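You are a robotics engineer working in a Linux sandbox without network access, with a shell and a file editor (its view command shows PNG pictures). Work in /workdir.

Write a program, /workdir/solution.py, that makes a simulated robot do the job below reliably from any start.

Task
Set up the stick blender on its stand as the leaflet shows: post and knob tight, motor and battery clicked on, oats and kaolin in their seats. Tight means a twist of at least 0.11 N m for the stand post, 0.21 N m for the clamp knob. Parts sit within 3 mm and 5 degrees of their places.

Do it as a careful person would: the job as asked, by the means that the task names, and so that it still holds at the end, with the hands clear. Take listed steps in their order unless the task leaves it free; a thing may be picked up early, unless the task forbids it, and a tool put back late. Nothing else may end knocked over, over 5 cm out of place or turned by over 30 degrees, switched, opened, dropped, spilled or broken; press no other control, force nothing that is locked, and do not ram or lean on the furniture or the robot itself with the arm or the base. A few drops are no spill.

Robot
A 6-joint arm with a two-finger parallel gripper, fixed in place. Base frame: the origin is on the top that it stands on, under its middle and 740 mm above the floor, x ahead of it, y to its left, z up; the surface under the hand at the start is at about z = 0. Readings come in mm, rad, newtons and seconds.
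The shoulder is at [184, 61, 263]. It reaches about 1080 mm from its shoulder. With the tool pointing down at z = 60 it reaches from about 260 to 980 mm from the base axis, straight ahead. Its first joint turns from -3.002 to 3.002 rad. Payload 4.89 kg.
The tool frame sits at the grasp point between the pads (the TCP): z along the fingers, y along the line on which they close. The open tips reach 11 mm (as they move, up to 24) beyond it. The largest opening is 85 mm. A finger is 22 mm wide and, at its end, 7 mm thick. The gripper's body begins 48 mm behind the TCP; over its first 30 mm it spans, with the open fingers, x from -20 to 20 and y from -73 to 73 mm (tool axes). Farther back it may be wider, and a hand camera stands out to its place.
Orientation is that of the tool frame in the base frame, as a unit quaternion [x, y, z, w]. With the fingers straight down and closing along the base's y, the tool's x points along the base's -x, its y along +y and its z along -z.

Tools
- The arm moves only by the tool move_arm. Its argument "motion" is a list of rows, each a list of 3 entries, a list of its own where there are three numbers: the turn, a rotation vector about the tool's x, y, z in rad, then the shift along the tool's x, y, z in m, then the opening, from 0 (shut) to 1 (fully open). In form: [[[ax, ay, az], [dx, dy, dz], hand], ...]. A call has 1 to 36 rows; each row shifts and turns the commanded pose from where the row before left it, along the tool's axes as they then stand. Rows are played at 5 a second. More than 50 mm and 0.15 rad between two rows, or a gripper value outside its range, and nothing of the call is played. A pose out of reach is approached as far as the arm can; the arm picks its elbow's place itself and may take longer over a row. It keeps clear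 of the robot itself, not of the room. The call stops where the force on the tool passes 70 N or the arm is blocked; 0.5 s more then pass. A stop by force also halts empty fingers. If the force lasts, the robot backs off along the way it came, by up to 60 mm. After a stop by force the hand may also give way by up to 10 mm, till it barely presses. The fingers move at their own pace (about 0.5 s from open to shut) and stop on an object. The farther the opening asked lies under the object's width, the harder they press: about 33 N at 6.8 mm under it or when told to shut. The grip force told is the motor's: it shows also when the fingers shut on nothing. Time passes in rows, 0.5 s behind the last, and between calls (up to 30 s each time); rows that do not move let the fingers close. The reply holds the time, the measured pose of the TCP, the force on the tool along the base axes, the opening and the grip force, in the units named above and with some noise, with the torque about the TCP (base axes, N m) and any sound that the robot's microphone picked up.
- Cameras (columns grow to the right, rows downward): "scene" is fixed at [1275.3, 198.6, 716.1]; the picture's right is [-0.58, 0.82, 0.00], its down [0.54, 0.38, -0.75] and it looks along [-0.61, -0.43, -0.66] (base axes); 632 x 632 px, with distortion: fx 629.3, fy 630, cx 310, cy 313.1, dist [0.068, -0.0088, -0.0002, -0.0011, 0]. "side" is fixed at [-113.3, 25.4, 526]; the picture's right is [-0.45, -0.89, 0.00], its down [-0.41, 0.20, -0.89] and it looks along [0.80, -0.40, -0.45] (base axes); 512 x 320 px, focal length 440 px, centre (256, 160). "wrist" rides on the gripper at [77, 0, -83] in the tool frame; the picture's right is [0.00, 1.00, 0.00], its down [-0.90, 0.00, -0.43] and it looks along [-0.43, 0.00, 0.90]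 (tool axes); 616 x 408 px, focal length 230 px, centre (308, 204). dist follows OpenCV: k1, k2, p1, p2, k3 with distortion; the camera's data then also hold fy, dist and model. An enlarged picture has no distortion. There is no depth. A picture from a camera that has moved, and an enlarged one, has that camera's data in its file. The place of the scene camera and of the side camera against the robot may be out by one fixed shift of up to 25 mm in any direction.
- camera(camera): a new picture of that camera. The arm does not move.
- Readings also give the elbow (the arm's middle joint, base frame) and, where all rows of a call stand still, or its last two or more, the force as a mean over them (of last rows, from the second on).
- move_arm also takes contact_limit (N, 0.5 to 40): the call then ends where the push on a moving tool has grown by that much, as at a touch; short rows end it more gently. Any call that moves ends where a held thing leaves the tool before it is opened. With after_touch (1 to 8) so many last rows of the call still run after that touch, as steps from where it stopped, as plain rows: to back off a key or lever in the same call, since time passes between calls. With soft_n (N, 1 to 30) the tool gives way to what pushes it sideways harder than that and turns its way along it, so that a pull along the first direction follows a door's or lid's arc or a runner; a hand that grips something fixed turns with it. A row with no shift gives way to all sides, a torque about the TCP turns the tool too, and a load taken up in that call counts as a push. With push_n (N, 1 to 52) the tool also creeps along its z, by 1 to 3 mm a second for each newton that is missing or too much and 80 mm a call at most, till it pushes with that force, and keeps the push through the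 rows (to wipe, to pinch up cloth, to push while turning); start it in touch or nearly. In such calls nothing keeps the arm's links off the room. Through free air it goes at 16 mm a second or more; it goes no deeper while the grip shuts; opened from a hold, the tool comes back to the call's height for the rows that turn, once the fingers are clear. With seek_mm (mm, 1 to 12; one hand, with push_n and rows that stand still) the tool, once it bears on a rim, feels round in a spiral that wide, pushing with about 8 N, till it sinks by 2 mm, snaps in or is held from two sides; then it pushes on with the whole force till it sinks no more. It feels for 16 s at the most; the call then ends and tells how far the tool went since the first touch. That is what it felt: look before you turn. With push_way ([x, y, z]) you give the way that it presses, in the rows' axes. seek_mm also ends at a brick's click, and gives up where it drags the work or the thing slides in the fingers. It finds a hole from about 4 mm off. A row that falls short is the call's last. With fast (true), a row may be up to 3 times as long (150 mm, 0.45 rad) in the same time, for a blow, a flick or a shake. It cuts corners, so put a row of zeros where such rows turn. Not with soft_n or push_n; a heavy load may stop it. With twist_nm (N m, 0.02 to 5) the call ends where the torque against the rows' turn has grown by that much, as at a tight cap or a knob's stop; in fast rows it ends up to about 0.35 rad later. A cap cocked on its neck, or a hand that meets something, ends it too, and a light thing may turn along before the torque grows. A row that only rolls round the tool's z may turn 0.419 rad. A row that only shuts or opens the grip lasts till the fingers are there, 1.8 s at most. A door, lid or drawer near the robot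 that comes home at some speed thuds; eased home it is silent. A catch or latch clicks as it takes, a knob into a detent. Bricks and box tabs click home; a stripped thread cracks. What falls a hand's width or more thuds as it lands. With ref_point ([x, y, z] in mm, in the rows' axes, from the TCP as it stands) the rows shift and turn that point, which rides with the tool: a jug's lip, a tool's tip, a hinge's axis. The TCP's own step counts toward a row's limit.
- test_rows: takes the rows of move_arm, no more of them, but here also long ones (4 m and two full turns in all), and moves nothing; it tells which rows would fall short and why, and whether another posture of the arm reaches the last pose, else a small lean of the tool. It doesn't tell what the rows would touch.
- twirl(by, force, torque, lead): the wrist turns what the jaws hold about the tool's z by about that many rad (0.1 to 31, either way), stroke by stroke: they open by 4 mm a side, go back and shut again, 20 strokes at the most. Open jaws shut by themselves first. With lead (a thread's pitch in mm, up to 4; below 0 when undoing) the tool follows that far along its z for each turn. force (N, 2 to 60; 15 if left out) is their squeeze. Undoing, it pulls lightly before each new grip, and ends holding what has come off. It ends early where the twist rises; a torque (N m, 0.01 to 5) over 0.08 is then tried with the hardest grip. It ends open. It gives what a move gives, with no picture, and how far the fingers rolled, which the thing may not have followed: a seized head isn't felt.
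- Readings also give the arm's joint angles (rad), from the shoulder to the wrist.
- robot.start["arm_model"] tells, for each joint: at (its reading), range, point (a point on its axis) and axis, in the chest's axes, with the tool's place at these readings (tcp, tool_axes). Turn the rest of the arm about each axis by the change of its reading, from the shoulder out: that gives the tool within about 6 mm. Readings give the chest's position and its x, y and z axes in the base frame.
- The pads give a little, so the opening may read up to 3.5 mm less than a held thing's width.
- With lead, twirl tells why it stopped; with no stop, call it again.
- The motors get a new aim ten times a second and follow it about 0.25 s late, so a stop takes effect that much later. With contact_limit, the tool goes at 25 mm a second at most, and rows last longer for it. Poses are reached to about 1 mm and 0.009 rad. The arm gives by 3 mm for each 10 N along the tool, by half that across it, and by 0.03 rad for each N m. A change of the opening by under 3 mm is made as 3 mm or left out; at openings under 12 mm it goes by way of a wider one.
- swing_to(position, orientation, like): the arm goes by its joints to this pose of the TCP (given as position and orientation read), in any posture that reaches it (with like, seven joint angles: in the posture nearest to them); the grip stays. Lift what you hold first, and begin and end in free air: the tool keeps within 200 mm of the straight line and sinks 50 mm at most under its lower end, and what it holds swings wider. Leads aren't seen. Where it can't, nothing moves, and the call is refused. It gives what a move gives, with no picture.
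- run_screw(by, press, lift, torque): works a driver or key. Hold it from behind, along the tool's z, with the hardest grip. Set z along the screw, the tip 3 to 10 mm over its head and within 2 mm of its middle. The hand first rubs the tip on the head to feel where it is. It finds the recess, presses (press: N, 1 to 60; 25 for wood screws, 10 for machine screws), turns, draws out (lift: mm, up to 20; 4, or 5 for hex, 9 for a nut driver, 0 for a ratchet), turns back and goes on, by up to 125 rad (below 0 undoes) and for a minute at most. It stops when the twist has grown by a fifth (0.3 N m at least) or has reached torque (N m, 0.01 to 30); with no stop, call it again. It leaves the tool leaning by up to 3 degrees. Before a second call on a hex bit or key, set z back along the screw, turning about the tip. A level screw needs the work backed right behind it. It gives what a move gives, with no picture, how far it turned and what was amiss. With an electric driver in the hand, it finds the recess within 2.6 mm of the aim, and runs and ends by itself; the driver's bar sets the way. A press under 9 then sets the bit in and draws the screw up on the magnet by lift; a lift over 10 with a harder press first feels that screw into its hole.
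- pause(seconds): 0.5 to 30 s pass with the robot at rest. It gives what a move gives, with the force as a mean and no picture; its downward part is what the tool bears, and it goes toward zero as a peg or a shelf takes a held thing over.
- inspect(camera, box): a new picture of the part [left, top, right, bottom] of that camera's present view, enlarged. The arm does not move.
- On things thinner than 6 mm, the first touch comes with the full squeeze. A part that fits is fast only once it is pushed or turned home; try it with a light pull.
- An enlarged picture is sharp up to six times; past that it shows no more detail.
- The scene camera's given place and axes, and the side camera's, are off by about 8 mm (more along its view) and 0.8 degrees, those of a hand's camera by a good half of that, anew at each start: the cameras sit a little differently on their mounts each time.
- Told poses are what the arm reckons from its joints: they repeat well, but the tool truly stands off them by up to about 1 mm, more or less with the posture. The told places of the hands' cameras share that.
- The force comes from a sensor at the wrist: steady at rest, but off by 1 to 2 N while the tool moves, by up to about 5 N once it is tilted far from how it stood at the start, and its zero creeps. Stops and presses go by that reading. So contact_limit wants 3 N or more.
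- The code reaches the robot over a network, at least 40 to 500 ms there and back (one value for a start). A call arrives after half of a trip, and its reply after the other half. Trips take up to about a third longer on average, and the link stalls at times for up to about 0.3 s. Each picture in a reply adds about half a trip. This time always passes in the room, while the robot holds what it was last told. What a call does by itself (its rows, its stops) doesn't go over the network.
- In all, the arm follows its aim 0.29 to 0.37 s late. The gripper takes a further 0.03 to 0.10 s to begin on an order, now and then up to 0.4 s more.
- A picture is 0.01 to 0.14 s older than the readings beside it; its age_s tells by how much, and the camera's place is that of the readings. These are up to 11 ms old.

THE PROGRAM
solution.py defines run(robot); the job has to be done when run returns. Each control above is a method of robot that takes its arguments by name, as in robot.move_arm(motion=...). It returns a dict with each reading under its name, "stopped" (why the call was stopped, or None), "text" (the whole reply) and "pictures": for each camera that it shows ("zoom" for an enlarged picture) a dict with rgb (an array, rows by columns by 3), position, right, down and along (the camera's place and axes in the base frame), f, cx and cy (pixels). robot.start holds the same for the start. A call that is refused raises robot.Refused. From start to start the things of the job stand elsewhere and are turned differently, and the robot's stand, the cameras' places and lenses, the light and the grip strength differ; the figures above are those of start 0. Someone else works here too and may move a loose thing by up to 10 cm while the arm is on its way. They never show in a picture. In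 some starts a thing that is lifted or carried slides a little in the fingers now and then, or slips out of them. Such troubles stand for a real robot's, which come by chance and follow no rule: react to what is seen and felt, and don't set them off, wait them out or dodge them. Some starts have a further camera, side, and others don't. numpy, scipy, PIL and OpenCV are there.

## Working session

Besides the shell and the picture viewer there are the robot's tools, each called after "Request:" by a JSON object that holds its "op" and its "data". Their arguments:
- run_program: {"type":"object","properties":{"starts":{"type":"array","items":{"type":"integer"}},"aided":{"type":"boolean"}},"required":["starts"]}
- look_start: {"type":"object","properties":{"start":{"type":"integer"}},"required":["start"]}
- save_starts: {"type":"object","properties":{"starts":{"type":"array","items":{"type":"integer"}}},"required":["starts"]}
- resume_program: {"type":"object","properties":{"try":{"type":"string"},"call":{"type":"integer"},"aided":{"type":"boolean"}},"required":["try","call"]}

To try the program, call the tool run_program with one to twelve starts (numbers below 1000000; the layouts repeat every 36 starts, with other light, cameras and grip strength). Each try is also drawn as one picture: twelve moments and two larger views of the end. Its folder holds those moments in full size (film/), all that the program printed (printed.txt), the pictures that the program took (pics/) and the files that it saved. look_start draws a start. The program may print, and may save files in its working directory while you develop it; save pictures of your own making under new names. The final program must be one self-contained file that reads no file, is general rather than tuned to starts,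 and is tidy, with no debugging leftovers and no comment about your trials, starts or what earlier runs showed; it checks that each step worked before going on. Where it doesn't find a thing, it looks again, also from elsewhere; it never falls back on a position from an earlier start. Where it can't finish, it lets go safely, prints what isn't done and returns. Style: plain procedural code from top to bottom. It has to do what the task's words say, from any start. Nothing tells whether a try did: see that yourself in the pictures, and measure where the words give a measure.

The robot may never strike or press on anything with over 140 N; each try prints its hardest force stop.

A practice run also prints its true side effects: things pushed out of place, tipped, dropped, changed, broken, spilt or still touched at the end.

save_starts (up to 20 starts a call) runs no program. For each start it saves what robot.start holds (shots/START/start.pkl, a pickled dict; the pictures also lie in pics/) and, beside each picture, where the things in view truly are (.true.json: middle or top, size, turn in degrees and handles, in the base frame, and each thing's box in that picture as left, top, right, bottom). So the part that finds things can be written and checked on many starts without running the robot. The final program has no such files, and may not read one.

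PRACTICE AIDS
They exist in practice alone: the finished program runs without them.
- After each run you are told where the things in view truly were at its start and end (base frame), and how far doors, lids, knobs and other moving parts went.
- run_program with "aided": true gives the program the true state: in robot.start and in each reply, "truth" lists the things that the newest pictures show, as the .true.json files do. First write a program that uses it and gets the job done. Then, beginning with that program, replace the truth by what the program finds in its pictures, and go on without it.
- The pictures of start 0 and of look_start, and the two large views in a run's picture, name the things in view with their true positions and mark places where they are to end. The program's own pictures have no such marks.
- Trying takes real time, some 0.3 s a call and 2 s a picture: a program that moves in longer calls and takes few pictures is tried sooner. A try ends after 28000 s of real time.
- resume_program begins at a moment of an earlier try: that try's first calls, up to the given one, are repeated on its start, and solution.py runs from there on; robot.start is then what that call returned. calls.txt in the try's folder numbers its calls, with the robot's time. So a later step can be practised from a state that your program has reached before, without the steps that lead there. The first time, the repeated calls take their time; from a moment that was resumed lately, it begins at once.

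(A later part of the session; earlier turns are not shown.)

```bash
cd /workdir; ls; wc -l src/*; ls dev; ls runs 2>/dev/null | tail -5
```

```text
__pycache__
dev
pics
runs
shots
solution.py
src
start0
   216 src/a_head.py
   167 src/b_room.py
   193 src/c_move.py
   253 src/d_edges.py
   139 src/e_see.py
   431 src/f_find.py
   173 src/g_plan.py
   224 src/h_hand.py
   310 src/i_steps.py
  2106 total
build.sh
dry.py
dry2.sh
e1.py
e10.py
e2.py
e20.py
e21.py
e3.py
e4.py
e5.py
e6.py
e7.py
e8.py
e9.py
ed.py
env.py
ev.sh
fin.py
kk.py
lg.sh
meas.py
mont.py
refine.py
rv.py
sv.py
t_a.py
t_arm.py
t_b.py
t_btn.py
t_btn2.py
t_c.py
t_cal.py
t_d.py
t_e.py
t_f.py
t_g.py
t_h.py
t_ih.py
t_ih.sh
t_ih0.py
t_ih2.py
t_inh.py
t_inh2.py
t_jar.py
t_jug.py
t_jug2.py
t_jug3.py
t_jug4.py
t_jug5.py
t_jug6.py
t_jug7.py
t_k7.py
t_lay.py
t_leaf.py
t_leaf2.py
t_leaf3.py
t_ov.py
t_plan.py
t_wood.py
tools.py
x_core.py
x_kin.py
z_dev.py
025_start59
025_start74
025_start81
025_start86
025_start93
```

```bash
cd /workdir; cat src/a_head.py src/b_room.py
```

```text
"""Sets up the stick blender on its stand, in the order of the leaflet.

Lengths are in mm, angles in rad, poses are 4 x 4 matrices in the base frame.
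A part's own frame has its origin in the middle of its foot and z along its axis.
"""
import itertools

import cv2
import numpy as np
from scipy.optimize import least_squares
from scipy.spatial import KDTree
from scipy.spatial.transform import Rotation

# ---------------------------------------------------------------- the robot

SHOULDER = np.array([60.0, 0.0, 263.0])
UPPER_ARM, FOREARM, WRIST_SIDE, WRIST_OUT, TOOL_LENGTH = 425.0, 392.2, 134.0, 99.8, 242.1
WRIST_RADIUS, FOREARM_RADIUS = 43.0, 61.0
JOINT_LOW = np.array([-2.06, -1.2, 0.07, -0.6, 0.4, -2.95])
JOINT_HIGH = np.array([1.9, 1.9, 2.74, 4.4, 2.74, 2.95])
CAMERA_AT = np.array([76.9, 0.0, -82.3])
CAMERA_AXES = np.array([[0.0, -0.90259, -0.43051], [1.0, 0.0, 0.0], [0.0, -0.43051, 0.90259]])
FULL_OPENING = 85.0

# ---------------------------------------------------------------- the parts

# Outlines of the turned parts from foot to top: radius, height, whether a line shows there.
# Through a jar's glass its filling shows.
JAR = [(23.9, 0.5, 1), (22.3, 1.2, 0), (22.3, 4.1, 1), (22.3, 31.5, 1), (22.3, 43, 0), (24.1, 43, 1), (24, 54.7, 1)]
OUTLINES = {
    "post": [(16, 0, 1), (16, 6, 1), (11, 6, 1), (11, 148.7, 1), (7, 148.7, 1), (7, 160.5, 1),
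             (5.5, 162.5, 0), (3.9, 162.5, 0), (3.9, 172, 0), (2, 176, 0)],
    "shaft": [(28, 0.5, 1), (28, 10, 0), (26.3, 17, 0), (21.5, 28, 0), (11.3, 41, 0), (7, 50, 0), (7, 124, 0),
              (17, 139.5, 0), (17, 164, 1), (15, 166, 1), (11, 166, 1), (11, 177, 1), (8, 180, 1)],
    "lid": [(49, 0, 0), (49, 6.5, 0), (58, 6.5, 0), (58, 9.5, 1), (24, 11.5, 1), (24, 34, 1), (18.4, 34, 1)],
    "knob": [(11, 0, 0), (11, 5.5, 0), (16.8, 5.5, 1), (16.6, 18.5, 1), (9, 20.5, 0), (2, 21, 0)],
    "motor": [(23, 0, 1), (23, 15.2, 1), (23, 70.2, 1), (22.8, 104.3, 1), (12, 104.3, 1), (12, 112.6, 1), (9.7, 116, 1)],
    "battery": [(23, 0, 1), (23, 11.7, 1), (23, 29.6, 1), (23, 33.7, 1), (23, 39.5, 1), (20, 44, 1)],
    "jug": [(41.7, 0, 1), (53.7, 120.4, 1)], "oats": JAR, "kaolin": JAR,
}
# Half of the jug's rim from the spout's tip to where it turns into a circle; the handle is at +x.
SPOUT = [(-100.8, 0), (-98.7, 3.7), (-94.1, 5.7), (-85, 7.7), (-75.1, 11.2), (-65.3, 17.3), (-54.9, 25.9), (-44.8, 34.8),
         (-34.8, 42.2), (-25, 47.8), (-13.8, 51.8)]
HANDLE = [(56, 0, 113.6), (75, 0, 113.6), (82.3, 0, 109), (84.3, 0, 100), (86.1, 0, 84), (80.7, 0, 43)]
JUG_RIM, JUG_WALL, JUG_FOOT, JUG_HEIGHT = 53.7, 51.0, 41.7, 120.4
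# How far from straight down the handle of a lying jug may point, between resting on it and on the spout.
JUG_ROLLS = np.radians((56, 90, 122, -56, -90, -122))
HOLDER_SPAN, HOLDER_HEIGHT = 85.0, 14.0
PLATE_HALF, PLATE_TOP, RING_TOP = (117.5, 85.0), 16.0, 24.0
JUG_SEAT, STUD, OATS_SEAT, KAOLIN_SEAT = (-57.6, -25.0), (-57.6, 60.0), (80.6, -36.0), (80.6, 46.1)

# Upright cylinders that enclose each part: x, y, radius, bottom, top.
HULLS = {
    "post": [(0, 0, 16, 0, 6), (0, 0, 11, 0, 149), (0, 0, 7, 149, 163), (0, 0, 4, 163, 176)],
    "jug": [(0, 0, 48, 0, 60), (0, 0, 54, 60, 120), (-52, 0, 22, 70, 120), (-84, 0, 17, 100, 120),
            (66, 0, 12, 98, 116), (85, 0, 8, 40, 112)],
    "shaft": [(0, 0, 28, 0, 28), (0, 0, 20, 28, 46), (0, 0, 7, 46, 125), (0, 0, 17, 125, 164), (0, 0, 11, 164, 180)],
    "lid": [(0, 0, 58, 0, 11), (0, 0, 24, 11, 34)],
    "holder": [(0, 0, 26, 0, 14), (0, 35, 9, 0, 14), (0, 48, 9, 0, 14), (0, 61, 9, 0, 14), (0, 85, 15.5, 0, 14)],
    "knob": [(0, 0, 17, 0, 21)],
    "motor": [(0, 0, 23, 0, 104), (0, 0, 11.5, 104, 116)],
    "battery": [(0, 0, 23, 0, 44)],
    "oats": [(0, 0, 24, 0, 55)],
    "kaolin": [(0, 0, 24, 0, 55)],
}
HEIGHTS = {"base": 200.0, "leaflet": 400.0, **{name: max(piece[4] for piece in hull) for name, hull in HULLS.items()}, "holder": 120.0}

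# Where the parts are held: width, the height of the pads' aim with how far the TCP stays behind it, height of the middle.
WIDTHS = {"post": 22, "jug": 4, "shaft": 34, "lid": 48, "holder": 18, "knob": 33.5, "motor": 46, "battery": 46,
          "oats": 48, "kaolin": 48}
GRIP_HEIGHTS = {"post": (136, 0), "shaft": (153, 3), "lid": (24, 12), "knob": (12, 14), "motor": (82, 0), "battery": (28, 3),
                "oats": (36, 3), "kaolin": (36, 3)}
MIDDLES = {"post": 84, "jug": 60, "shaft": 150, "lid": 24, "knob": 12, "motor": 48, "battery": 24, "oats": 30, "kaolin": 30}
# The gaps asked for round the hand and the arm beyond the least, as the room gets tighter.
SPARES = (2.0, -2.0, -6.0, -10.0)
# How far from its middle a long part may be held to be set down elsewhere.
ASIDE = {"post": (-40, 0, 40), "motor": (-18, 0, 8)}

# The leaflet's steps: where on the base each part ends and how high, from how far above it is brought in,
# and how far above its seat it is still free.
STEPS = {
    "post": (STUD, 16.0, 35, 18), "jug": (JUG_SEAT, 16.0, 25, 12), "shaft": (JUG_SEAT, 20.0, 135, 6),
    "lid": (JUG_SEAT, 130.0, 85, 74), "holder": (JUG_SEAT, 164.2, 48, 40), "knob": (STUD, 178.5, 28, 16),
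    "motor": (JUG_SEAT, 186.0, 30, 16), "battery": (JUG_SEAT, 290.5, 27, 15),
    "oats": (OATS_SEAT, 16.0, 22, 10), "kaolin": (KAOLIN_SEAT, 16.0, 22, 10),
}
# Screwed parts: the twist aimed at and the least that will do (N m), how it grows for each rad, the thread's length.
# The post gets more than the knob, which would else turn it on and take the holder along.
THREADS = {"post": (0.33, 0.17, 0.2, 3.5), "knob": (0.265, 0.245, 0.6, 7.0)}
PITCH = 1.25
# Parts that click on, and how high over their seats they rest before that.
CLICKED = {"motor": 9.0, "battery": 6.0}
UNDER = {"lid": "shaft", "holder": "shaft", "motor": "shaft", "battery": "motor"}
# The motor's buttons lie along its x, at these heights.
BUTTON_RADIUS, BUTTON_HEIGHTS = 24.0, (78.0, 93.0)
BACK_OFF, NEAR, LIFT, TALLEST = 75.0, 32.0, 40.0, 182.0
UP = np.array([0.0, 0.0, 1.0])

# Colours as brightness, redness and yellowness against the table's wood: their middles and spreads.
COLOURS = {
    "wood": ((-0.1, 0, 0), (0.7, 0.055, 0.085)), "blue": ((-0.15, -0.58, -0.48), (0.6, 0.2, 0.1)),
    "teal": ((-0.3, -0.35, -0.3), (0.6, 0.12, 0.07)), "green": ((-0.9, -0.62, -0.27), (1.2, 0.35, 0.11)),
    "red": ((-0.6, 0.75, -0.18), (0.9, 0.4, 0.2)), "gold": ((-0.45, 0.08, 0.5), (0.6, 0.12, 0.28)),
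    "white": ((0.3, -0.12, -0.23), (0.36, 0.06, 0.07)), "black": ((-1.4, -0.12, -0.24), (0.9, 0.12, 0.17)),
    "grey": ((0, -0.1, -0.2), (0.6, 0.08, 0.1)), "misty": ((-0.05, -0.06, -0.19), (0.3, 0.045, 0.065)),
}
# The colours of a standing part, in rings: middle, radius, height, colour and weight (below 0 where it must not show).
TOP_COLOURS = {
    "base": [((10, 0), 0, 16, "teal", 0.05), ((10, 60), 12, 16, "teal", 0.1), ((20, -65), 12, 16, "teal", 0.1),
             ((-100, 60), 12, 16, "teal", 0.1), (JUG_SEAT, 28, 16, "teal", 0.2), (JUG_SEAT, 47, 24, "black", 0.25),
             (OATS_SEAT, 27, 24, "gold", 0.1), (OATS_SEAT, 27, 24, "teal", -0.1), (KAOLIN_SEAT, 27, 24, "white", 0.2),
             ((0, 100), 8, 16, "teal", -0.1), ((0, -100), 8, 16, "teal", -0.1)],
    "lid": [((0, 0), 48, 8, "blue", 1), ((0, 0), 68, 8, "blue", -1)],
    "knob": [((0, 0), 11, 16, "red", 1), ((0, 0), 26, 16, "red", -1)],
    "oats": [((0, 0), 17, 56, "gold", 1), ((0, 0), 34, 56, "gold", -1)],
    "kaolin": [((0, 0), 17, 56, "white", 1), ((0, 0), 34, 56, "white", -1)],
    "battery": [((0, 0), 0, 44, "black", 0.3), ((0, 0), 16, 44, "black", 0.7), ((0, 0), 34, 44, "black", -1)],
    "motor": [((0, 0), 18, 104, "black", 0.6), ((0, 0), 0, 112, "gold", 0.2), ((0, 0), 0, 40, "odd", 0.2),
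              ((0, 0), 34, 104, "black", -0.6)],
    "holder": [((0, 0), 22, 8, "black", 0.5), ((0, 46), 3, 8, "black", 0.25), ((0, HOLDER_SPAN), 11, 8, "black", 0.25),
               ((0, 0), 0, 8, "black", -0.3), ((22, 50), 3, 8, "black", -0.25), ((-22, 50), 3, 8, "black", -0.25)],
    "shaft": [((0, 0), 4, 176, "black", 0.6), ((0, 0), 22, 176, "black", -0.6), ((0, 0), 14, 8, "odd", 0.3),
              ((0, 0), 0, 144, "odd", 0.1), ((0, 0), 0, 80, "odd", 0.1), ((0, 0), 45, 0, "odd", -0.2)],
    "post": [((0, 0), 12, 8, "odd", 0.4), ((0, 0), 4, 64, "odd", 0.15), ((0, 0), 4, 120, "odd", 0.15),
             ((0, 0), 4, 152, "odd", 0.3), ((0, 0), 28, 8, "odd", -0.55), ((0, 0), 24, 152, "odd", -0.4)],
    "jug": [((0, 0), 30, 0, "misty", 0.6), ((0, 0), 25, 48, "misty", 0.2), ((0, 0), 25, 96, "misty", 0.2),
            ((0, 0), 58, 0, "wood", 0.3), ((0, 0), 58, 0, "misty", -0.3)],
}
# The colours along a lying part: height and colour.
SIDE_COLOURS = {
    "post": [(height, "odd") for height in (4, 25, 50, 75, 100, 125, 145, 158)],
    "jug": [(height, "misty") for height in (15, 45, 75, 105)],
    "motor": [(7, "green"), (30, "odd"), (55, "odd"), (79, "black"), (96, "black")],
    "shaft": [(8, "odd"), (25, "odd"), (70, "odd"), (105, "odd"), (150, "odd"), (173, "black")],
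    "battery": [(6, "green"), (20, "black"), (38, "black")],
    "knob": [(8, "red"), (16, "red")],
    "oats": [(10, "odd"), (30, "odd"), (49, "gold")],
    "kaolin": [(10, "odd"), (30, "odd"), (49, "white")],
}

# What the program knows while it runs.
state = {}


# ---------------------------------------------------------------- poses

def unit(v):
    return v / np.maximum(np.linalg.norm(v, axis=-1, keepdims=True), 1e-12)


def pose(shift=(0, 0, 0), turn=(0, 0, 0)):
    """The pose with this origin and rotation vector; either may be a list of them."""
    shift, turn = np.broadcast_arrays(np.asarray(shift, float), np.asarray(turn, float))
    T = np.zeros(shift.shape[:-1] + (4, 4))
    T[..., :3, :3] = Rotation.from_rotvec(turn.reshape(-1, 3).copy()).as_matrix().reshape(shift.shape + (3,))
    T[..., :3, 3] = shift
    T[..., 3, 3] = 1
    return T


def spin(angle):
    return pose(turn=np.asarray(angle, float)[..., None] * UP)


def raised(T, height):
    return pose(np.asarray(height, float)[..., None] * UP) @ T


def inverse(T):
    return np.linalg.inv(T)


def carry(T, points):
    """Points of the frame T in its parent frame."""
    return np.asarray(points, float) @ np.swapaxes(T[..., :3, :3], -1, -2) + T[..., None, :3, 3]


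def turn_of(T):
    return Rotation.from_matrix(T[..., :3, :3]).as_rotvec()


def heading(T):
    return np.arctan2(T[1, 0], T[0, 0])


def lean(T):
    return np.arccos(np.clip(T[2, 2], -1, 1))


def upright(T):
    return lean(T) < 0.3


def lying(name):
    """The pose of a turned part that has rolled onto its side, with its middle over the origin."""
    outline = np.array(OUTLINES[name], float)
    tilts = np.radians(np.arange(50, 130, 0.1))
    depth = (outline[:, :1] * np.sin(tilts) - (outline[:, 1:2] - MIDDLES[name]) * np.cos(tilts)).max(0)
    dips = np.flatnonzero((depth[1:-1] <= depth[:-2]) & (depth[1:-1] <= depth[2:])) + 1
    best = dips[np.abs(tilts[dips] - np.pi / 2).argmin()]
    return pose((0, 0, depth[best]), (0, tilts[best], 0)) @ pose((0, 0, -MIDDLES[name]))


def wrap(angle):
    return (angle + np.pi) % (2 * np.pi) - np.pi


def grid(*axes):
    return np.array(list(itertools.product(*axes)), float)


# A leaflet's frame has its origin in the middle of its lower edge and y toward its back; the board leans back.
LEAFLET_HALF, LEAFLET_SLOPE = np.array([211.0, 152.5]), 1.058
LEAFLET_BOARD = pose(turn=(LEAFLET_SLOPE, 0, 0)) @ pose((0, LEAFLET_HALF[1], 0))


# ---------------------------------------------------------------- the arm's geometry

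def arm_points(q):
    """Elbow, first wrist joint, sideways direction and outward direction of the wrist for joint angles q."""
    swing, shoulder, elbow, wrist = (q[..., k, None] for k in range(4))
    ahead = np.cos(swing) * (1, 0, 0) + np.sin(swing) * (0, 1, 0)
    at_elbow = SHOULDER + UPPER_ARM * (ahead * np.sin(shoulder) + UP * np.cos(shoulder))
    at_wrist = at_elbow + FOREARM * (ahead * np.sin(shoulder + elbow) + UP * np.cos(shoulder + elbow))
    pitch = wrist - shoulder - elbow
    return at_elbow, at_wrist, np.cross(UP, ahead), ahead * np.cos(pitch) + UP * np.sin(pitch)


def tool_at(q):
    _, at_wrist, side, out = arm_points(q)
    z = np.cross(side, out) * np.sin(q[..., 4, None]) + side * np.cos(q[..., 4, None])
    x = np.cross(out, z) * np.sin(q[..., 5, None]) - out * np.cos(q[..., 5, None])
    T = pose(at_wrist + WRIST_SIDE * side + WRIST_OUT * out + TOOL_LENGTH * z)
    T[..., :3, :3] = np.stack([x, np.cross(z, x), z], -1)
    return T


def joints_for(T):
    """Joint angles for tool poses, elbow up, and whether they lie in the usable range."""
    x, z = T[..., :3, 0], T[..., :3, 2]
    centre = T[..., :3, 3] - TOOL_LENGTH * z - SHOULDER
    away = np.maximum(np.hypot(centre[..., 0], centre[..., 1]), WRIST_SIDE)
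    swing = np.arctan2(centre[..., 1], centre[..., 0]) - np.arcsin(WRIST_SIDE / away)
    ahead = np.stack([np.cos(swing), np.sin(swing), 0 * swing], -1)
    side = np.cross(UP, ahead)
    out = unit(np.cross(z, side))
    wrist = centre - WRIST_OUT * out
    far, high = (wrist * ahead).sum(-1), wrist[..., 2]
    bend = np.clip((far ** 2 + high ** 2 - UPPER_ARM ** 2 - FOREARM ** 2) / (2 * UPPER_ARM * FOREARM), -1, 1)
    elbow = np.arccos(bend)
    shoulder = np.arctan2(far, high) - np.arctan2(FOREARM * np.sin(elbow), UPPER_ARM + FOREARM * bend)
    q = np.stack([swing, shoulder, elbow, np.arctan2(out[..., 2], (out * ahead).sum(-1)) + shoulder + elbow,
                  np.arccos(np.clip((z * side).sum(-1), -1, 1)),
                  np.arctan2((x * np.cross(out, z)).sum(-1), -(x * out).sum(-1))], -1)
    return q, ((q > JOINT_LOW) & (q < JOINT_HIGH)).all(-1)


def tip_reach(width):
    """How far the finger tips stand beyond the TCP at this opening."""
    return np.sqrt(57.15 ** 2 - (width / 2 - 5.2) ** 2) - 32.8


def finger_balls(width, tip):
    """Balls (x, y, z, radius) that fill the two fingers in the tool frame."""
    half = width / 2
    rows = [(7.5, half + 3.5, tip - 3.5, 4), (0, half + 3.5, tip - 3.5, 4), (6.5, half + 4.5, tip - 12, 5.5),
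            (5.5, half + 7, tip - 22, 7), (5, half + 9, tip - 34, 9.5), (4, half + 13, tip - 47, 13)]
    return np.unique([(a * x, b * y, z, r) for x, y, z, r in rows for a in (-1, 1) for b in (-1, 1)], axis=0)


def hand_balls(width):
    """Balls that fill the gripper behind its fingers, with the camera."""
    half = width / 2
    rows = [(0, 0.7 * half + 24, -50, 20), (0, 0.25 * half + 42, -76, 22), (0, 16, -68, 20), (0, 0, -68, 20),
            (0, 0, -105, 42), (0, 0, -140, 44), (0, 0, -180, 45), (80, 0, -90, 25), (54, 0, -108, 14), (-43, 0, -108, 18)]
    return np.unique([(x, b * y, z, r) for x, y, z, r in rows for b in (-1, 1)], axis=0)


def tool_balls(width, shut_to=None):
    """The whole gripper at this opening; with shut_to, its tips as far out as they get while they close."""
    return np.vstack([finger_balls(width, tip_reach(width if shut_to is None else shut_to)), hand_balls(width)])


def part_balls(name, T):
    """Balls that fill a part at the pose T."""
    balls = []
    for x, y, radius, bottom, top in HULLS[name]:
        size = min(radius, (top - bottom) / 2, 18.0)
        count = 1 if radius - size < 3 else int(np.clip(4 * radius / size, 6, 14))
        ring = (radius - size if count > 1 else 0) * np.exp(2j * np.pi * np.arange(count) / count)
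        for z in np.linspace(bottom + size, top - size, int(np.ceil((top - bottom - 2 * size) / (1.5 * size))) + 1):
            balls += [(x + k.real, y + k.imag, z, size if count > 1 else min(radius, size + 2)) for k in ring]
    balls = np.array(balls)
    return np.c_[carry(T, balls[:, :3]), balls[:, 3]]


def loaded_balls(width):
    """The gripper with what it holds."""
    return np.vstack([tool_balls(width)] + [part_balls(*held) for held in [state["held"]] if held])


# ---------------------------------------------------------------- free room

def box(T, size):
    """A box of this size round the origin of T."""
    return inverse(T), np.asarray(size, float) / 2


def cylinders_of(name, T):
    return [(carry(T, [(x, y, (bottom + top) / 2)])[0], T[:3, 2], radius, (top - bottom) / 2)
            for x, y, radius, bottom, top in HULLS[name]]


def room(without=()):
    """The boxes and cylinders of all that stands about; while a part's place is unknown, it may stand anywhere."""
    boxes = [box(pose((30, -25, 60)), (300, 400, 90)), box(pose((-85, -160, 500)), (50, 50, 1000))] + state["fixtures"]
    if state["unknown"] and "unknown" not in without:
        boxes.append(box(pose(), (4000, 4000, 2 * TALLEST)))
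    cylinders = list(state["clutter"])
    for name, T in state["poses"].items():
        if name == "base" and name not in without:
            boxes.append(box(T @ pose((0, 0, RING_TOP / 2)), (2 * PLATE_HALF[0], 2 * PLATE_HALF[1], RING_TOP)))
        elif name not in without:
            cylinders += cylinders_of(name, T)
    return boxes, cylinders


def distance(points, things):
    """From each point to the nearest of these things; below zero inside one."""
    flat = points.reshape(-1, 3).astype(np.float32)
    nearest = np.full(len(flat), 1e4, np.float32)
    boxes, cylinders = things
    for T, half in boxes:
        out = np.abs(flat @ np.float32(T[:3, :3].T) + np.float32(T[:3, 3])) - np.float32(half)
        deepest = np.maximum(np.maximum(out[:, 0], out[:, 1]), out[:, 2])
        out = np.maximum(out, 0)
        nearest = np.minimum(nearest, np.sqrt(np.einsum("ij,ij->i", out, out)) + np.minimum(deepest, 0))
    for middle, axis, radius, half in cylinders:
        off = flat - np.float32(middle)
        along = off @ np.float32(axis)
        side = np.sqrt(np.maximum(np.einsum("ij,ij->i", off, off) - along ** 2, 0)) - np.float32(radius)
        end = np.abs(along) - np.float32(half)
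        nearest = np.minimum(nearest, np.hypot(np.maximum(side, 0), np.maximum(end, 0)) + np.minimum(np.maximum(side, end), 0))
    return nearest.reshape(points.shape[:-1])


def near(things, points, reach):
    """Those of the things that may come within reach of the points."""
    low, high = points.reshape(-1, 3).min(0) - reach, points.reshape(-1, 3).max(0) + reach
    return things[0], [piece for piece in things[1]
                       if np.linalg.norm(piece[0] - np.clip(piece[0], low, high)) < np.hypot(piece[2], piece[3])]


def clearance(tools, balls, things, wide_floor=False):
    """The least gap that hand, load and arm leave at each tool pose; -1000 where the arm can't take it.

    With wide_floor, the finger tips' gap to the table, whose height is well known, counts tenfold.
    """
    q, usable = joints_for(tools)
    gaps = np.full(usable.shape, -1000.0)
    if not usable.any():
        return gaps
    tools, (elbow, wrist, side, out) = tools[usable], arm_points(q[usable])
    hand = carry(tools, balls[:, :3])
    centre = wrist + WRIST_SIDE * side + WRIST_OUT * out
    joints = [centre + far * tools[:, :3, 2] for far in (-20, 20)] + [centre - far * out for far in (40, 80, 120)]
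    joints += [wrist + far * side for far in (-15, 30, 75)]
    forearm = [wrist - 10 * side] + [wrist + 7 * side + share * (elbow - wrist) for share in np.linspace(0, 1, 11)]
    arm, radii = np.stack(joints + forearm, 1), np.repeat((WRIST_RADIUS, FOREARM_RADIUS), (len(joints), len(forearm)))
    floor = hand[..., 2] - balls[:, 3]
    if wide_floor:
        floor = np.where(balls[:, 3] < 8, 10 * (floor - 1), floor - 3)
    least = np.minimum(distance(hand, near(things, hand, 90)) - balls[:, 3], floor)
    least = np.minimum(least.min(1), (np.minimum(distance(arm, near(things, arm, 120)), arm[..., 2] - 8) - radii).min(1))
    for start, end, radius in ((wrist, elbow, 52), (SHOULDER + 138 * side, elbow + 138 * side, 72),
                               (0 * side + SHOULDER, 0 * side + SHOULDER - 160 * UP, 80)):
        off, link = hand - start[:, None], (end - start)[:, None]
        share = np.clip((off * link).sum(-1, keepdims=True) / (link * link).sum(-1, keepdims=True), 0, 1)
        least = np.minimum(least, (np.linalg.norm(off - share * link, axis=-1) - balls[:, 3]).min(1) - radius + 10)
    gaps[usable] = least
    return gaps
```

```bash
cd /workdir; cat src/c_move.py src/d_edges.py
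```

```text
# ---------------------------------------------------------------- moving the arm

class Trouble(Exception):
    """A step did not go as planned."""


class Stuck(Exception):
    """The job can't go on."""


def take_in(reply):
    """Notes the readings of a reply."""
    state["reply"] = reply
    state["tool"] = pose(reply["position"], Rotation.from_quat(reply["orientation"]).as_rotvec())
    return reply


def straight(start, end, step=45.0, angle=0.14):
    """Tool poses along the straight way from start to end, a row apart."""
    turn, shift = turn_of(inverse(start) @ end), end[:3, 3] - start[:3, 3]
    count = max(1, int(np.ceil(max(np.linalg.norm(shift) / step, np.linalg.norm(turn) / angle) - 1e-6)))
    share = np.arange(1, count + 1)[:, None] / count
    return pose(share * shift) @ start @ pose(turn=share * turn)


def swung(start, end):
    """Tool poses along the way on which all joints turn evenly, a row apart."""
    first, last = joints_for(np.array([start, end]))[0]
    fine = tool_at(first + np.linspace(0, 1, 241)[:, None] * (last - first))
    steps = inverse(fine[:-1]) @ fine[1:]
    length = np.r_[0, np.cumsum(np.maximum(np.linalg.norm(steps[:, :3, 3], axis=1) / 44,
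                                           np.linalg.norm(turn_of(steps), axis=1) / 0.135))]
    share = np.interp(np.linspace(0, length[-1], max(1, int(np.ceil(length[-1]))) + 1)[1:], length, np.linspace(0, 1, 241))
    return tool_at(first + share[:, None] * (last - first))


def rows_for(way):
    steps = inverse(np.concatenate([[state["aim"]], way[:-1]])) @ way
    opening = float(np.clip(state["opening"] / FULL_OPENING, 0, 1))
    return [[turn.tolist(), (step[:3, 3] / 1000).tolist(), opening] for turn, step in zip(turn_of(steps), steps)]


def holding():
    """Whether the fingers still stand as wide as the part that they were shut on."""
    name = state["held"][0]
    return state["reply"]["grip_width"] > WIDTHS[name] - (2 if name == "jug" else 5)


def follow(way, rest=0, **options):
    """Plays the tool poses and then rests for some rows; True if the whole way was gone."""
    way = np.concatenate([way] + [way[-1:]] * rest)
    for first in range(0, len(way), 36):
        piece = way[first:first + 36]
        reply = take_in(state["robot"].move_arm(motion=rows_for(piece), **options))
        cut_short = bool(reply["stopped"]) or "out of reach" in reply["text"]
        state["aim"] = state["tool"] if cut_short or "push_n" in options else piece[-1]
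        if state["held"] and ("left the tool" in reply["text"] or not holding()):
            raise Trouble(f"the {state['held'][0]} has left the fingers")
        if cut_short:
            return False
    return True


def move(target, step=45.0, rest=0, **options):
    return follow(straight(state["aim"], target, step), rest, **options)


def settle(target, point=(0, 0, 0)):
    """Goes to the target and makes up for what a point that rides with the tool stays off its place."""
    move(target, rest=2)
    for _ in range(3):
        off = (carry(target, [point]) - carry(state["tool"], [point]))[0]
        if np.linalg.norm(off) < 0.35:
            return
        if np.linalg.norm(off) > 5:
            raise Trouble("the arm does not get to its aim")
        move(pose(off) @ state["aim"], rest=2)


def set_opening(width, rest=0):
    state["opening"] = width
    follow(np.array([state["aim"]]), rest)
    return state["reply"]["grip_width"]


def open_wide():
    """Takes the empty fingers out of the camera's sight, if there is room for it."""
    if not state["held"] and state["opening"] < FULL_OPENING:
        if clearance(state["tool"][None], tool_balls(FULL_OPENING), room(without=("unknown",)))[0] > 8:
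            set_opening(FULL_OPENING, rest=1)


def aloft(T, height, radius):
    """The pose T lifted to this height and drawn in to where the arm holds it with ease."""
    T = raised(T, max(height - T[2, 3], 0))
    outward = unit((T[:3, 3] - SHOULDER) * (1, 1, 0))
    away = (T[:3, 3] - SHOULDER) @ outward
    shifts = min(away, radius) - away + np.array(sorted(np.arange(-300, 301, 15), key=abs))
    options = pose(shifts[:, None] * outward) @ T
    q, usable = joints_for(options)
    usable &= (q[:, 2] > 0.3) & (q[:, 2] < 2.55)
    return options[usable.argmax()] if usable.any() else T


def joined(stops, vias, later):
    """The way along straight lines through the stops, by the joints through the vias, and straight through the later stops."""
    middle = stops[-1:] + vias + later[:1]
    return np.concatenate([straight(a, b) for a, b in zip(stops, stops[1:])] + [swung(a, b) for a, b in zip(middle, middle[1:])]
                          + [straight(a, b) for a, b in zip(later, later[1:])])


def plain_ways(start, goal, height):
    """Ways that go up to about this height, across and down, the shortest first."""
    ways = [swung(start, goal)]
    for more, radius in ((20, 2000), (90, 2000), (170, 2000), (260, 2000), (40, 700), (150, 620), (270, 560)):
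        for leave, arrive in itertools.product((0, 90), repeat=2):
            first, last = start @ pose((0, 0, -leave)), goal @ pose((0, 0, -arrive))
            stops = [start] + [first] * bool(leave) + [aloft(first, height + more, radius)]
            later = [aloft(last, height + more, radius)] + [last] * bool(arrive) + [goal]
            if joints_for(np.array(stops[1:] + later))[1].all():
                ways.append(joined(stops, [], later))
    return sorted(ways, key=len)


def climb(T, height, balls, things):
    """Stops by which the hand gets as near as it can to this height: back along the tool and aside, then up, maybe on a slant."""
    here, exits = clearance(T[None], balls, things)[0], [(0.0, [T])]
    sides = grid((0, -1, 1), (0, -1, 1), [0])
    options = [(0, 0, sides[0])] + [(step, slant, side) for step, slant in ((0, 0.35), (30, 0), (30, 0.35)) for side in sides[1:]]
    for back, (step, slant, side) in itertools.product((0, 45, 90), options):
        first = pose(step * side) @ T @ pose((0, 0, -back))
        rises = np.linspace(0, max(height - first[2, 3], 1), 20)
        way = np.concatenate([pose(np.linspace(0, 1, 6)[:, None] * (first - T)[:3, 3]) @ T,
                              pose(rises[:, None] * (UP + slant * side)) @ first])
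        gaps = clearance(way, balls, things)
        count = np.cumprod((gaps > min(here - 2, 6)) & (joints_for(way)[0][:, 2] > 0.15)).sum()
        if count > 6:
            trouble = 0.1 * back + (20 * slant + 0.2 * step) * np.linalg.norm(side)
            exits.append((way[count - 1, 2, 3] + 2 * np.minimum(gaps[:count], 40).mean() - trouble, [T, first, way[count - 1]]))
    return max(exits, key=lambda choice: choice[0])[1]


def detours(start, goal, height, balls, things):
    """Ways through a posture high over the table, the shortest first."""
    stops, later = climb(start, height, balls, things), climb(goal, height, balls, things)[::-1]
    first, last = joints_for(np.array([stops[-1], later[0]]))[0]
    chance = np.random.default_rng(0)
    q = first + chance.uniform(0, 1, (600, 6)) * (last - first) + chance.normal(0, 0.4, (600, 6))
    vias = tool_at(q)
    keep = (clearance(vias, balls, things) > 40) & (vias[:, 2, 3] > height) & (np.abs(joints_for(vias)[0] - q).max(1) < 1e-3)
    length = np.linalg.norm(q - first, axis=1) + np.linalg.norm(q - last, axis=1)
    yield joined(stops, [], later)
    for via in vias[keep][np.argsort(length[keep])[:40]]:
        yield joined(stops, [via], later)


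def route(start, goal, balls, things):
    """A way through free air from start to goal, over the top of all that may have been moved; or None."""
    ends = clearance(np.array([start, goal]), balls, things)
    height = TALLEST + max((T[2, 3] - carry(T, balls[:, :3])[:, 2] + balls[:, 3]).max() for T in (start, goal))
    best, best_margin = None, -1e9
    for ways, enough in ((plain_ways(start, goal, height), 0), (detours(start, goal, height + 20, balls, things), -15)):
        for way in ways if best_margin < -15 else ():
            whole = np.concatenate([[start], way])
            if np.abs(np.diff(joints_for(whole)[0], axis=0)).max() > 0.6:
                continue
            dense = np.stack([(2 * whole[:-1] + whole[1:]) / 3, (whole[:-1] + 2 * whole[1:]) / 3, whole[1:]], 1).reshape(-1, 4, 4)
            dense[:, :3, :3] = Rotation.from_matrix(dense[:, :3, :3]).as_matrix()
            gaps = clearance(dense, balls, things)
            gone, left = (np.linalg.norm(dense[:, :3, 3] - T[:3, 3], axis=1) for T in (start, goal))
            least = np.minimum(np.minimum(ends[0] + 0.1 * np.maximum(gone, 90), ends[1] + 0.1 * np.maximum(left, 90)) - 11, 6)
            wanted = np.minimum(np.minimum(ends[0] - 2 + 0.3 * gone, ends[1] - 2 + 0.3 * left), 42)
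            between = np.min([np.linalg.norm(dense[:, :2, 3] - T[:2, 3], axis=1) for T in (start, goal)], 0) > 60
            low = (carry(dense[between], balls[:, :3])[..., 2] - balls[:, 3] < TALLEST).any()
            margin = min((gaps - wanted).min(), 0) - 6 * low
            if (gaps >= np.maximum(least, -200)).all() and margin > best_margin:
                best, best_margin = way, margin
            if best_margin >= enough:
                break
    return best


def travel(goal, rest=2, insist=True):
    """Takes the hand, and what it holds, through free air to the goal; False if there is no way."""
    state["aim"] = state["tool"]
    way = route(state["tool"], goal, loaded_balls(state["reply"]["grip_width"]), room(without=("unknown",)))
    if way is None and insist:
        raise Trouble("there is no free way for the arm")
    if way is not None and not follow(way, rest):
        raise Trouble("the arm was stopped on its way")
    return way is not None


# ---------------------------------------------------------------- the lines that a part shows

def circle(middle, radius, height):
    """Points on a level circle, their tangents and the outward directions."""
    count = int(np.clip(radius * 2, 16, 90))
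    angle = np.arange(count) * 2 * np.pi / count
    out = np.stack([np.cos(angle), np.sin(angle), 0 * angle], 1)
    return np.r_[middle, height] + radius * out, np.cross(UP, out), out


def stroke(start, end, step=4.0):
    start, end = np.asarray(start, float), np.asarray(end, float)
    count = int(np.clip(np.linalg.norm(end - start) / step, 1, 24))
    share = (np.arange(count)[:, None] + 0.5) / count
    return start + share * (end - start), np.tile(unit(end - start), (count, 1))


def flanks(low, high, eye):
    """The two lines along which the eye grazes the cone between two (radius, height) pairs."""
    slope = (high[0] - low[0]) / (high[1] - low[1])
    share = (low[0] + slope * (eye[2] - low[1])) / max(np.hypot(eye[0], eye[1]), 1e-6)
    lines = []
    if abs(share) < 0.97:
        for side in (-1, 1):
            angle = np.arctan2(eye[1], eye[0]) + side * np.arccos(share)
            out = np.array([np.cos(angle), np.sin(angle), 0])
            lines.append(stroke(low[0] * out + low[1] * UP, high[0] * out + high[1] * UP, 3.0))
    return lines


def turned_lines(name, eye):
    outline = np.array(OUTLINES[name], float)
    lines = [circle((0, 0), radius, height)[:2] for radius, height, shows in outline if shows]
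    for low, high in zip(outline, outline[1:]):
        if high[1] - low[1] > 3:
            lines += flanks(low, high, eye)
    points, tangents = (np.concatenate(x) for x in zip(*lines))
    rays = points[:, None] + unit(eye - points)[:, None] * np.geomspace(1, 170, 22)[:, None]
    girth = np.interp(rays[..., 2], outline[:, 1] + np.arange(len(outline)) * 1e-3, outline[:, 0], 0, 0)
    seen = (np.hypot(rays[..., 0], rays[..., 1]) > girth - 0.15).all(1)
    return points[seen], tangents[seen]


def ring_lines(middle, outer, lip, bore, bottom, top, eye):
    """A ring with a chamfered bore, seen from above."""
    lines = [circle(middle, outer, top)[:2], circle(middle, lip, top)[:2]]
    points, tangents, out = circle(middle, outer, bottom)
    near = (unit(eye - points) * out).sum(1) > 0.15
    lines.append((points[near], tangents[near]))
    points, tangents, out = circle(middle, bore, bottom)
    ray = eye - points
    leaves = points + ray * ((top - bottom) / ray[:, 2:])
    far = ((ray * out).sum(1) < 0) & (np.linalg.norm(leaves[:, :2] - middle, axis=1) < bore)
    return lines + [(points[far], tangents[far])]


def base_lines(eye):
    lines = ring_lines(JUG_SEAT, 50.1, 46.6, 43.7, PLATE_TOP, RING_TOP, eye)
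    for seat in (OATS_SEAT, KAOLIN_SEAT):
        lines += ring_lines(seat, 30.1, 26.6, 24.2, PLATE_TOP, RING_TOP, eye)[:2]
    (x, y), edge = PLATE_HALF, PLATE_TOP - 0.6
    for side in (-1, 1):
        lines.append(stroke((14 - x, side * y, edge), (x - 14, side * y, edge)))
        lines.append(stroke((side * x, 14 - y, edge), (side * x, y - 14, edge)))
    return tuple(np.concatenate(x) for x in zip(*lines))


def holder_lines(eye):
    lines = ring_lines((0, 0), 26.0, 20.7, 18.4, 0, HOLDER_HEIGHT, eye)
    lines += ring_lines((0, HOLDER_SPAN), 15.2, 9.3, 7.6, 0, HOLDER_HEIGHT, eye)
    points, tangents = (np.concatenate(x) for x in zip(*lines))
    free = (np.abs(points[:, 0]) > 10) | (points[:, 1] < 23) | (points[:, 1] > 74.5)
    lines = [(points[free], tangents[free])]
    for x in (-9, 9):
        height = HOLDER_HEIGHT if (eye[0] - x) * x < 0 else 0
        lines.append(stroke((x, 27, height), (x, 70, height), 2.5))
    return tuple(np.concatenate(x) for x in zip(*lines))


def tube_lines(points, tangents, radius, eye):
    across = radius * unit(np.cross(tangents, eye - points))
    return [(points - across, tangents), (points + across, tangents)]


def jug_rim():
    angle = np.radians(np.arange(97.5, -1, -7.5))
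    half = np.vstack([SPOUT, JUG_RIM * np.c_[np.cos(angle), np.sin(angle)]])
    rim = np.vstack([half, half[-2:0:-1] * (1, -1)])
    return np.c_[rim, np.full(len(rim), JUG_HEIGHT)]


def jug_lines(eye):
    rim = jug_rim()
    before, after, further = (np.roll(rim, k, 0) for k in (1, -1, -2))
    lines = tube_lines(np.vstack([rim, (9 * (rim + after) - before - further) / 16]),
                       unit(np.vstack([after - before, after - rim])), 1.0, eye)
    for start, end in zip(HANDLE, HANDLE[1:]):
        lines += tube_lines(*stroke(start, end, 3.0), 4.6, eye)
    lines.append(circle((0, 0), JUG_FOOT, 3.0)[:2])
    lines += [line for line in flanks((JUG_FOOT, 0), (JUG_RIM + 0.4, JUG_HEIGHT), eye) if line[0][0, 0] > -15]
    return tuple(np.concatenate(x) for x in zip(*lines))


def leaflet_lines(eye):
    corners = carry(LEAFLET_BOARD, np.c_[LEAFLET_HALF * [(-1, -1), (1, -1), (1, 1), (-1, 1)], np.zeros(4)])
    return tuple(np.concatenate(x) for x in zip(*map(stroke, corners, np.roll(corners, 1, 0))))


def lines_of(name, eye):
    """Points on the lines that the part shows to an eye in its frame, and their tangents."""
    special = {"base": base_lines, "holder": holder_lines, "jug": jug_lines, "leaflet": leaflet_lines}
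    return special[name](eye) if name in special else turned_lines(name, eye)


# ---------------------------------------------------------------- fitting those lines to pictures

def pixels(view, points):
    local = (points - view["at"]) @ view["axes"]
    return view["f"] * local[..., :2] / np.maximum(local[..., 2:], 1.0) + view["middle"]


def sample(image, uv, outside=0.0):
    flat = np.clip(uv.reshape(-1, 2), -10, 5000).astype(np.float32)
    padded = np.pad(flat, ((0, -len(flat) % 512), (0, 0))).reshape(-1, 512, 2)
    values = cv2.remap(image, padded, None, cv2.INTER_LINEAR, borderValue=(outside,) * 4)
    return values.reshape(-1, *image.shape[2:])[:len(flat)].reshape(uv.shape[:-1] + image.shape[2:])


def in_picture(view, uv, border=4):
    height, width = view["lab"].shape[:2]
    return (uv > border).all(-1) & (uv[..., 0] < width - border) & (uv[..., 1] < height - border)


def normals(view, points, tangents):
    along = unit(pixels(view, points + 0.1 * tangents) - pixels(view, points))
    return np.stack([-along[..., 1], along[..., 0]], -1)


def zoom_at(view, points):
    """Pixels for each mm."""
    return view["f"] / max(np.median((points - view["at"]) @ view["axes"][:, 2]), 30.0)


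def nearest_edges(view, points, tangents, reach):
    """For each point the edge that the picture shows across its line, and how clear that is (0 to 1)."""
    uv, across, scale = pixels(view, points), normals(view, points, tangents), zoom_at(view, points)
    span = max(reach * scale, 1.5)
    step = max(0.5, span / 16)
    offsets = np.arange(-np.ceil(span / step) - 2, np.ceil(span / step) + 3) * step
    line = uv[:, None] + offsets[:, None] * across[:, None]
    along = across[:, None, ::-1] * (1, -1)
    colours = np.mean([sample(view["lab"], line + k * along) for k in (-3, -1.5, 0, 1.5, 3)], 0)
    slope = np.linalg.norm(colours[:, 2:] - colours[:, :-2], axis=2) / (2 * step)
    before, middle, after = slope[:, :-2], slope[:, 1:-1], slope[:, 2:]
    clear = np.where((middle >= before) & (middle > after), middle ** 2 / (middle ** 2 + view["grain"] ** 2), 0)
    pick = (clear * middle ** 0.3 * np.exp(-(offsets[2:-2] / span) ** 2)).argmax(1)[:, None]
    before, middle, after, clear = (np.take_along_axis(x, pick, 1)[:, 0] for x in (before, middle, after, clear))
    found = offsets[2:-2][pick[:, 0]] + step * np.clip(
        0.5 * (before - after) / np.minimum(before - 2 * middle + after, -1e-6), -1, 1)
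    return uv + found[:, None] * across, across / scale, clear


def edge_scores(view, points, tangents, poses, blur):
    """How well the picture bears out the lines at each of many poses, with a leeway of blur mm."""
    placed = carry(poses, points)
    sigma = max(0.5 * blur * zoom_at(view, placed[len(poses) // 2]), 0.7)
    smooth = cv2.GaussianBlur(view["lab"], (0, 0), sigma)
    uv = pixels(view, placed)
    across = normals(view, placed, tangents @ np.swapaxes(poses[:, :3, :3], 1, 2))
    slope = np.linalg.norm(sample(smooth, uv + sigma * across) - sample(smooth, uv - sigma * across), axis=-1)
    return (in_picture(view, uv, sigma + 2) * slope / (slope + 6.0)).sum(1)


def visible_lines(name, T, view):
    points, tangents = lines_of(name, carry(inverse(T), [view["at"]])[0])
    placed = carry(T, points)
    keep = in_picture(view, pixels(view, placed)) & ~hidden(view, placed, name)
    return points[keep], tangents[keep]


def jug_turned(T, views):
    """The jug's pose T, turned about its axis to where spout and handle fit best."""
    turns = np.arange(-0.3, 0.301, 0.01)
    score = -15 * turns ** 2
    for view in views:
        points, tangents = visible_lines("jug", T, view)
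        outer = np.hypot(points[:, 0], points[:, 1]) > JUG_RIM + 4
        if outer.sum() > 20:
            score += edge_scores(view, points[outer], tangents[outer], T @ spin(turns), 1.2)
    return T @ spin(turns[score.argmax()])


def fit(name, T, views, pivot, spread, search=None, blur=2.0):
    """The pose near T at which the part fits the pictures best, and the share of its lines found there.

    The pose may shift and turn in the frame pivot by about spread (x, y, z and the three turns).
    search lists such changes to be tried first.
    """
    spread = np.asarray(spread, float)
    free = spread > 0
    part = inverse(pivot) @ T

    def placed(change):
        return pivot @ pose(change[..., :3], change[..., 3:]) @ part

    def misfit(values, matches):
        trial = np.zeros(6)
        trial[free] = values
        T = placed(trial)
        gaps = [((pixels(view, carry(T, points)) - uv) * across).sum(1) * clear
                for view, points, uv, across, clear in matches]
        return np.concatenate(gaps + [np.repeat(0.08 * values / spread[free], 12)])

    starts = [(np.zeros(6), min(blur, 1.2) if search is not None else blur)]
    if search is not None:
        score = np.zeros(len(search))
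        for view in views:
            points, tangents = visible_lines(name, T, view)
            thin = max(1, len(points) // 160)
            if len(points) > 10:
                score += thin * edge_scores(view, points[::thin], tangents[::thin], placed(search), blur)
        marks = carry(placed(search), [(0, 0, 0), (0, 0, HEIGHTS[name]), (HEIGHTS[name] / 2, 0, 0)])
        for _ in range(3):
            best = score.argmax()
            starts.append((search[best].copy(), blur))
            score[np.linalg.norm(marks - marks[best], axis=2).max(1) < 2.2 * blur] = -1
    results = [(0.0, 0.0, T)]
    for change, leeway in starts:
        for reach in (1.5 * leeway, leeway, 1.2, 0.8):
            matches = []
            for view in views:
                points, tangents = visible_lines(name, placed(change), view)
                if len(points) > 10:
                    now = placed(change)
                    matches.append((view, points) + nearest_edges(view, carry(now, points), tangents @ now[:3, :3].T, reach))
            if not matches:
                break
            change[free] = least_squares(misfit, change[free], loss="cauchy", f_scale=0.3 * reach, args=(matches,),
                                         x_scale=np.array([1, 1, 1, 0.01, 0.01, 0.01])[free], max_nfev=6).x
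        else:
            found = []
            for view, points, uv, across, clear in matches:
                gap = ((pixels(view, carry(placed(change), points)) - uv) * across).sum(1)
                found.append(clear * np.exp(-(gap / (0.45 + 0.5 * np.linalg.norm(across[0]))) ** 2))
            found = np.concatenate(found)
            share = found.sum() / (len(found) + 15)
            results.append((share - 0.004 * np.sum((change[free] / spread[free]) ** 2) ** 0.5, share, placed(change)))
    _, share, T = max(results, key=lambda result: result[0])
    if name == "jug" and search is not None:
        return fit(name, jug_turned(T, views), views, pivot, spread, blur=1.0)
    return T, share
```

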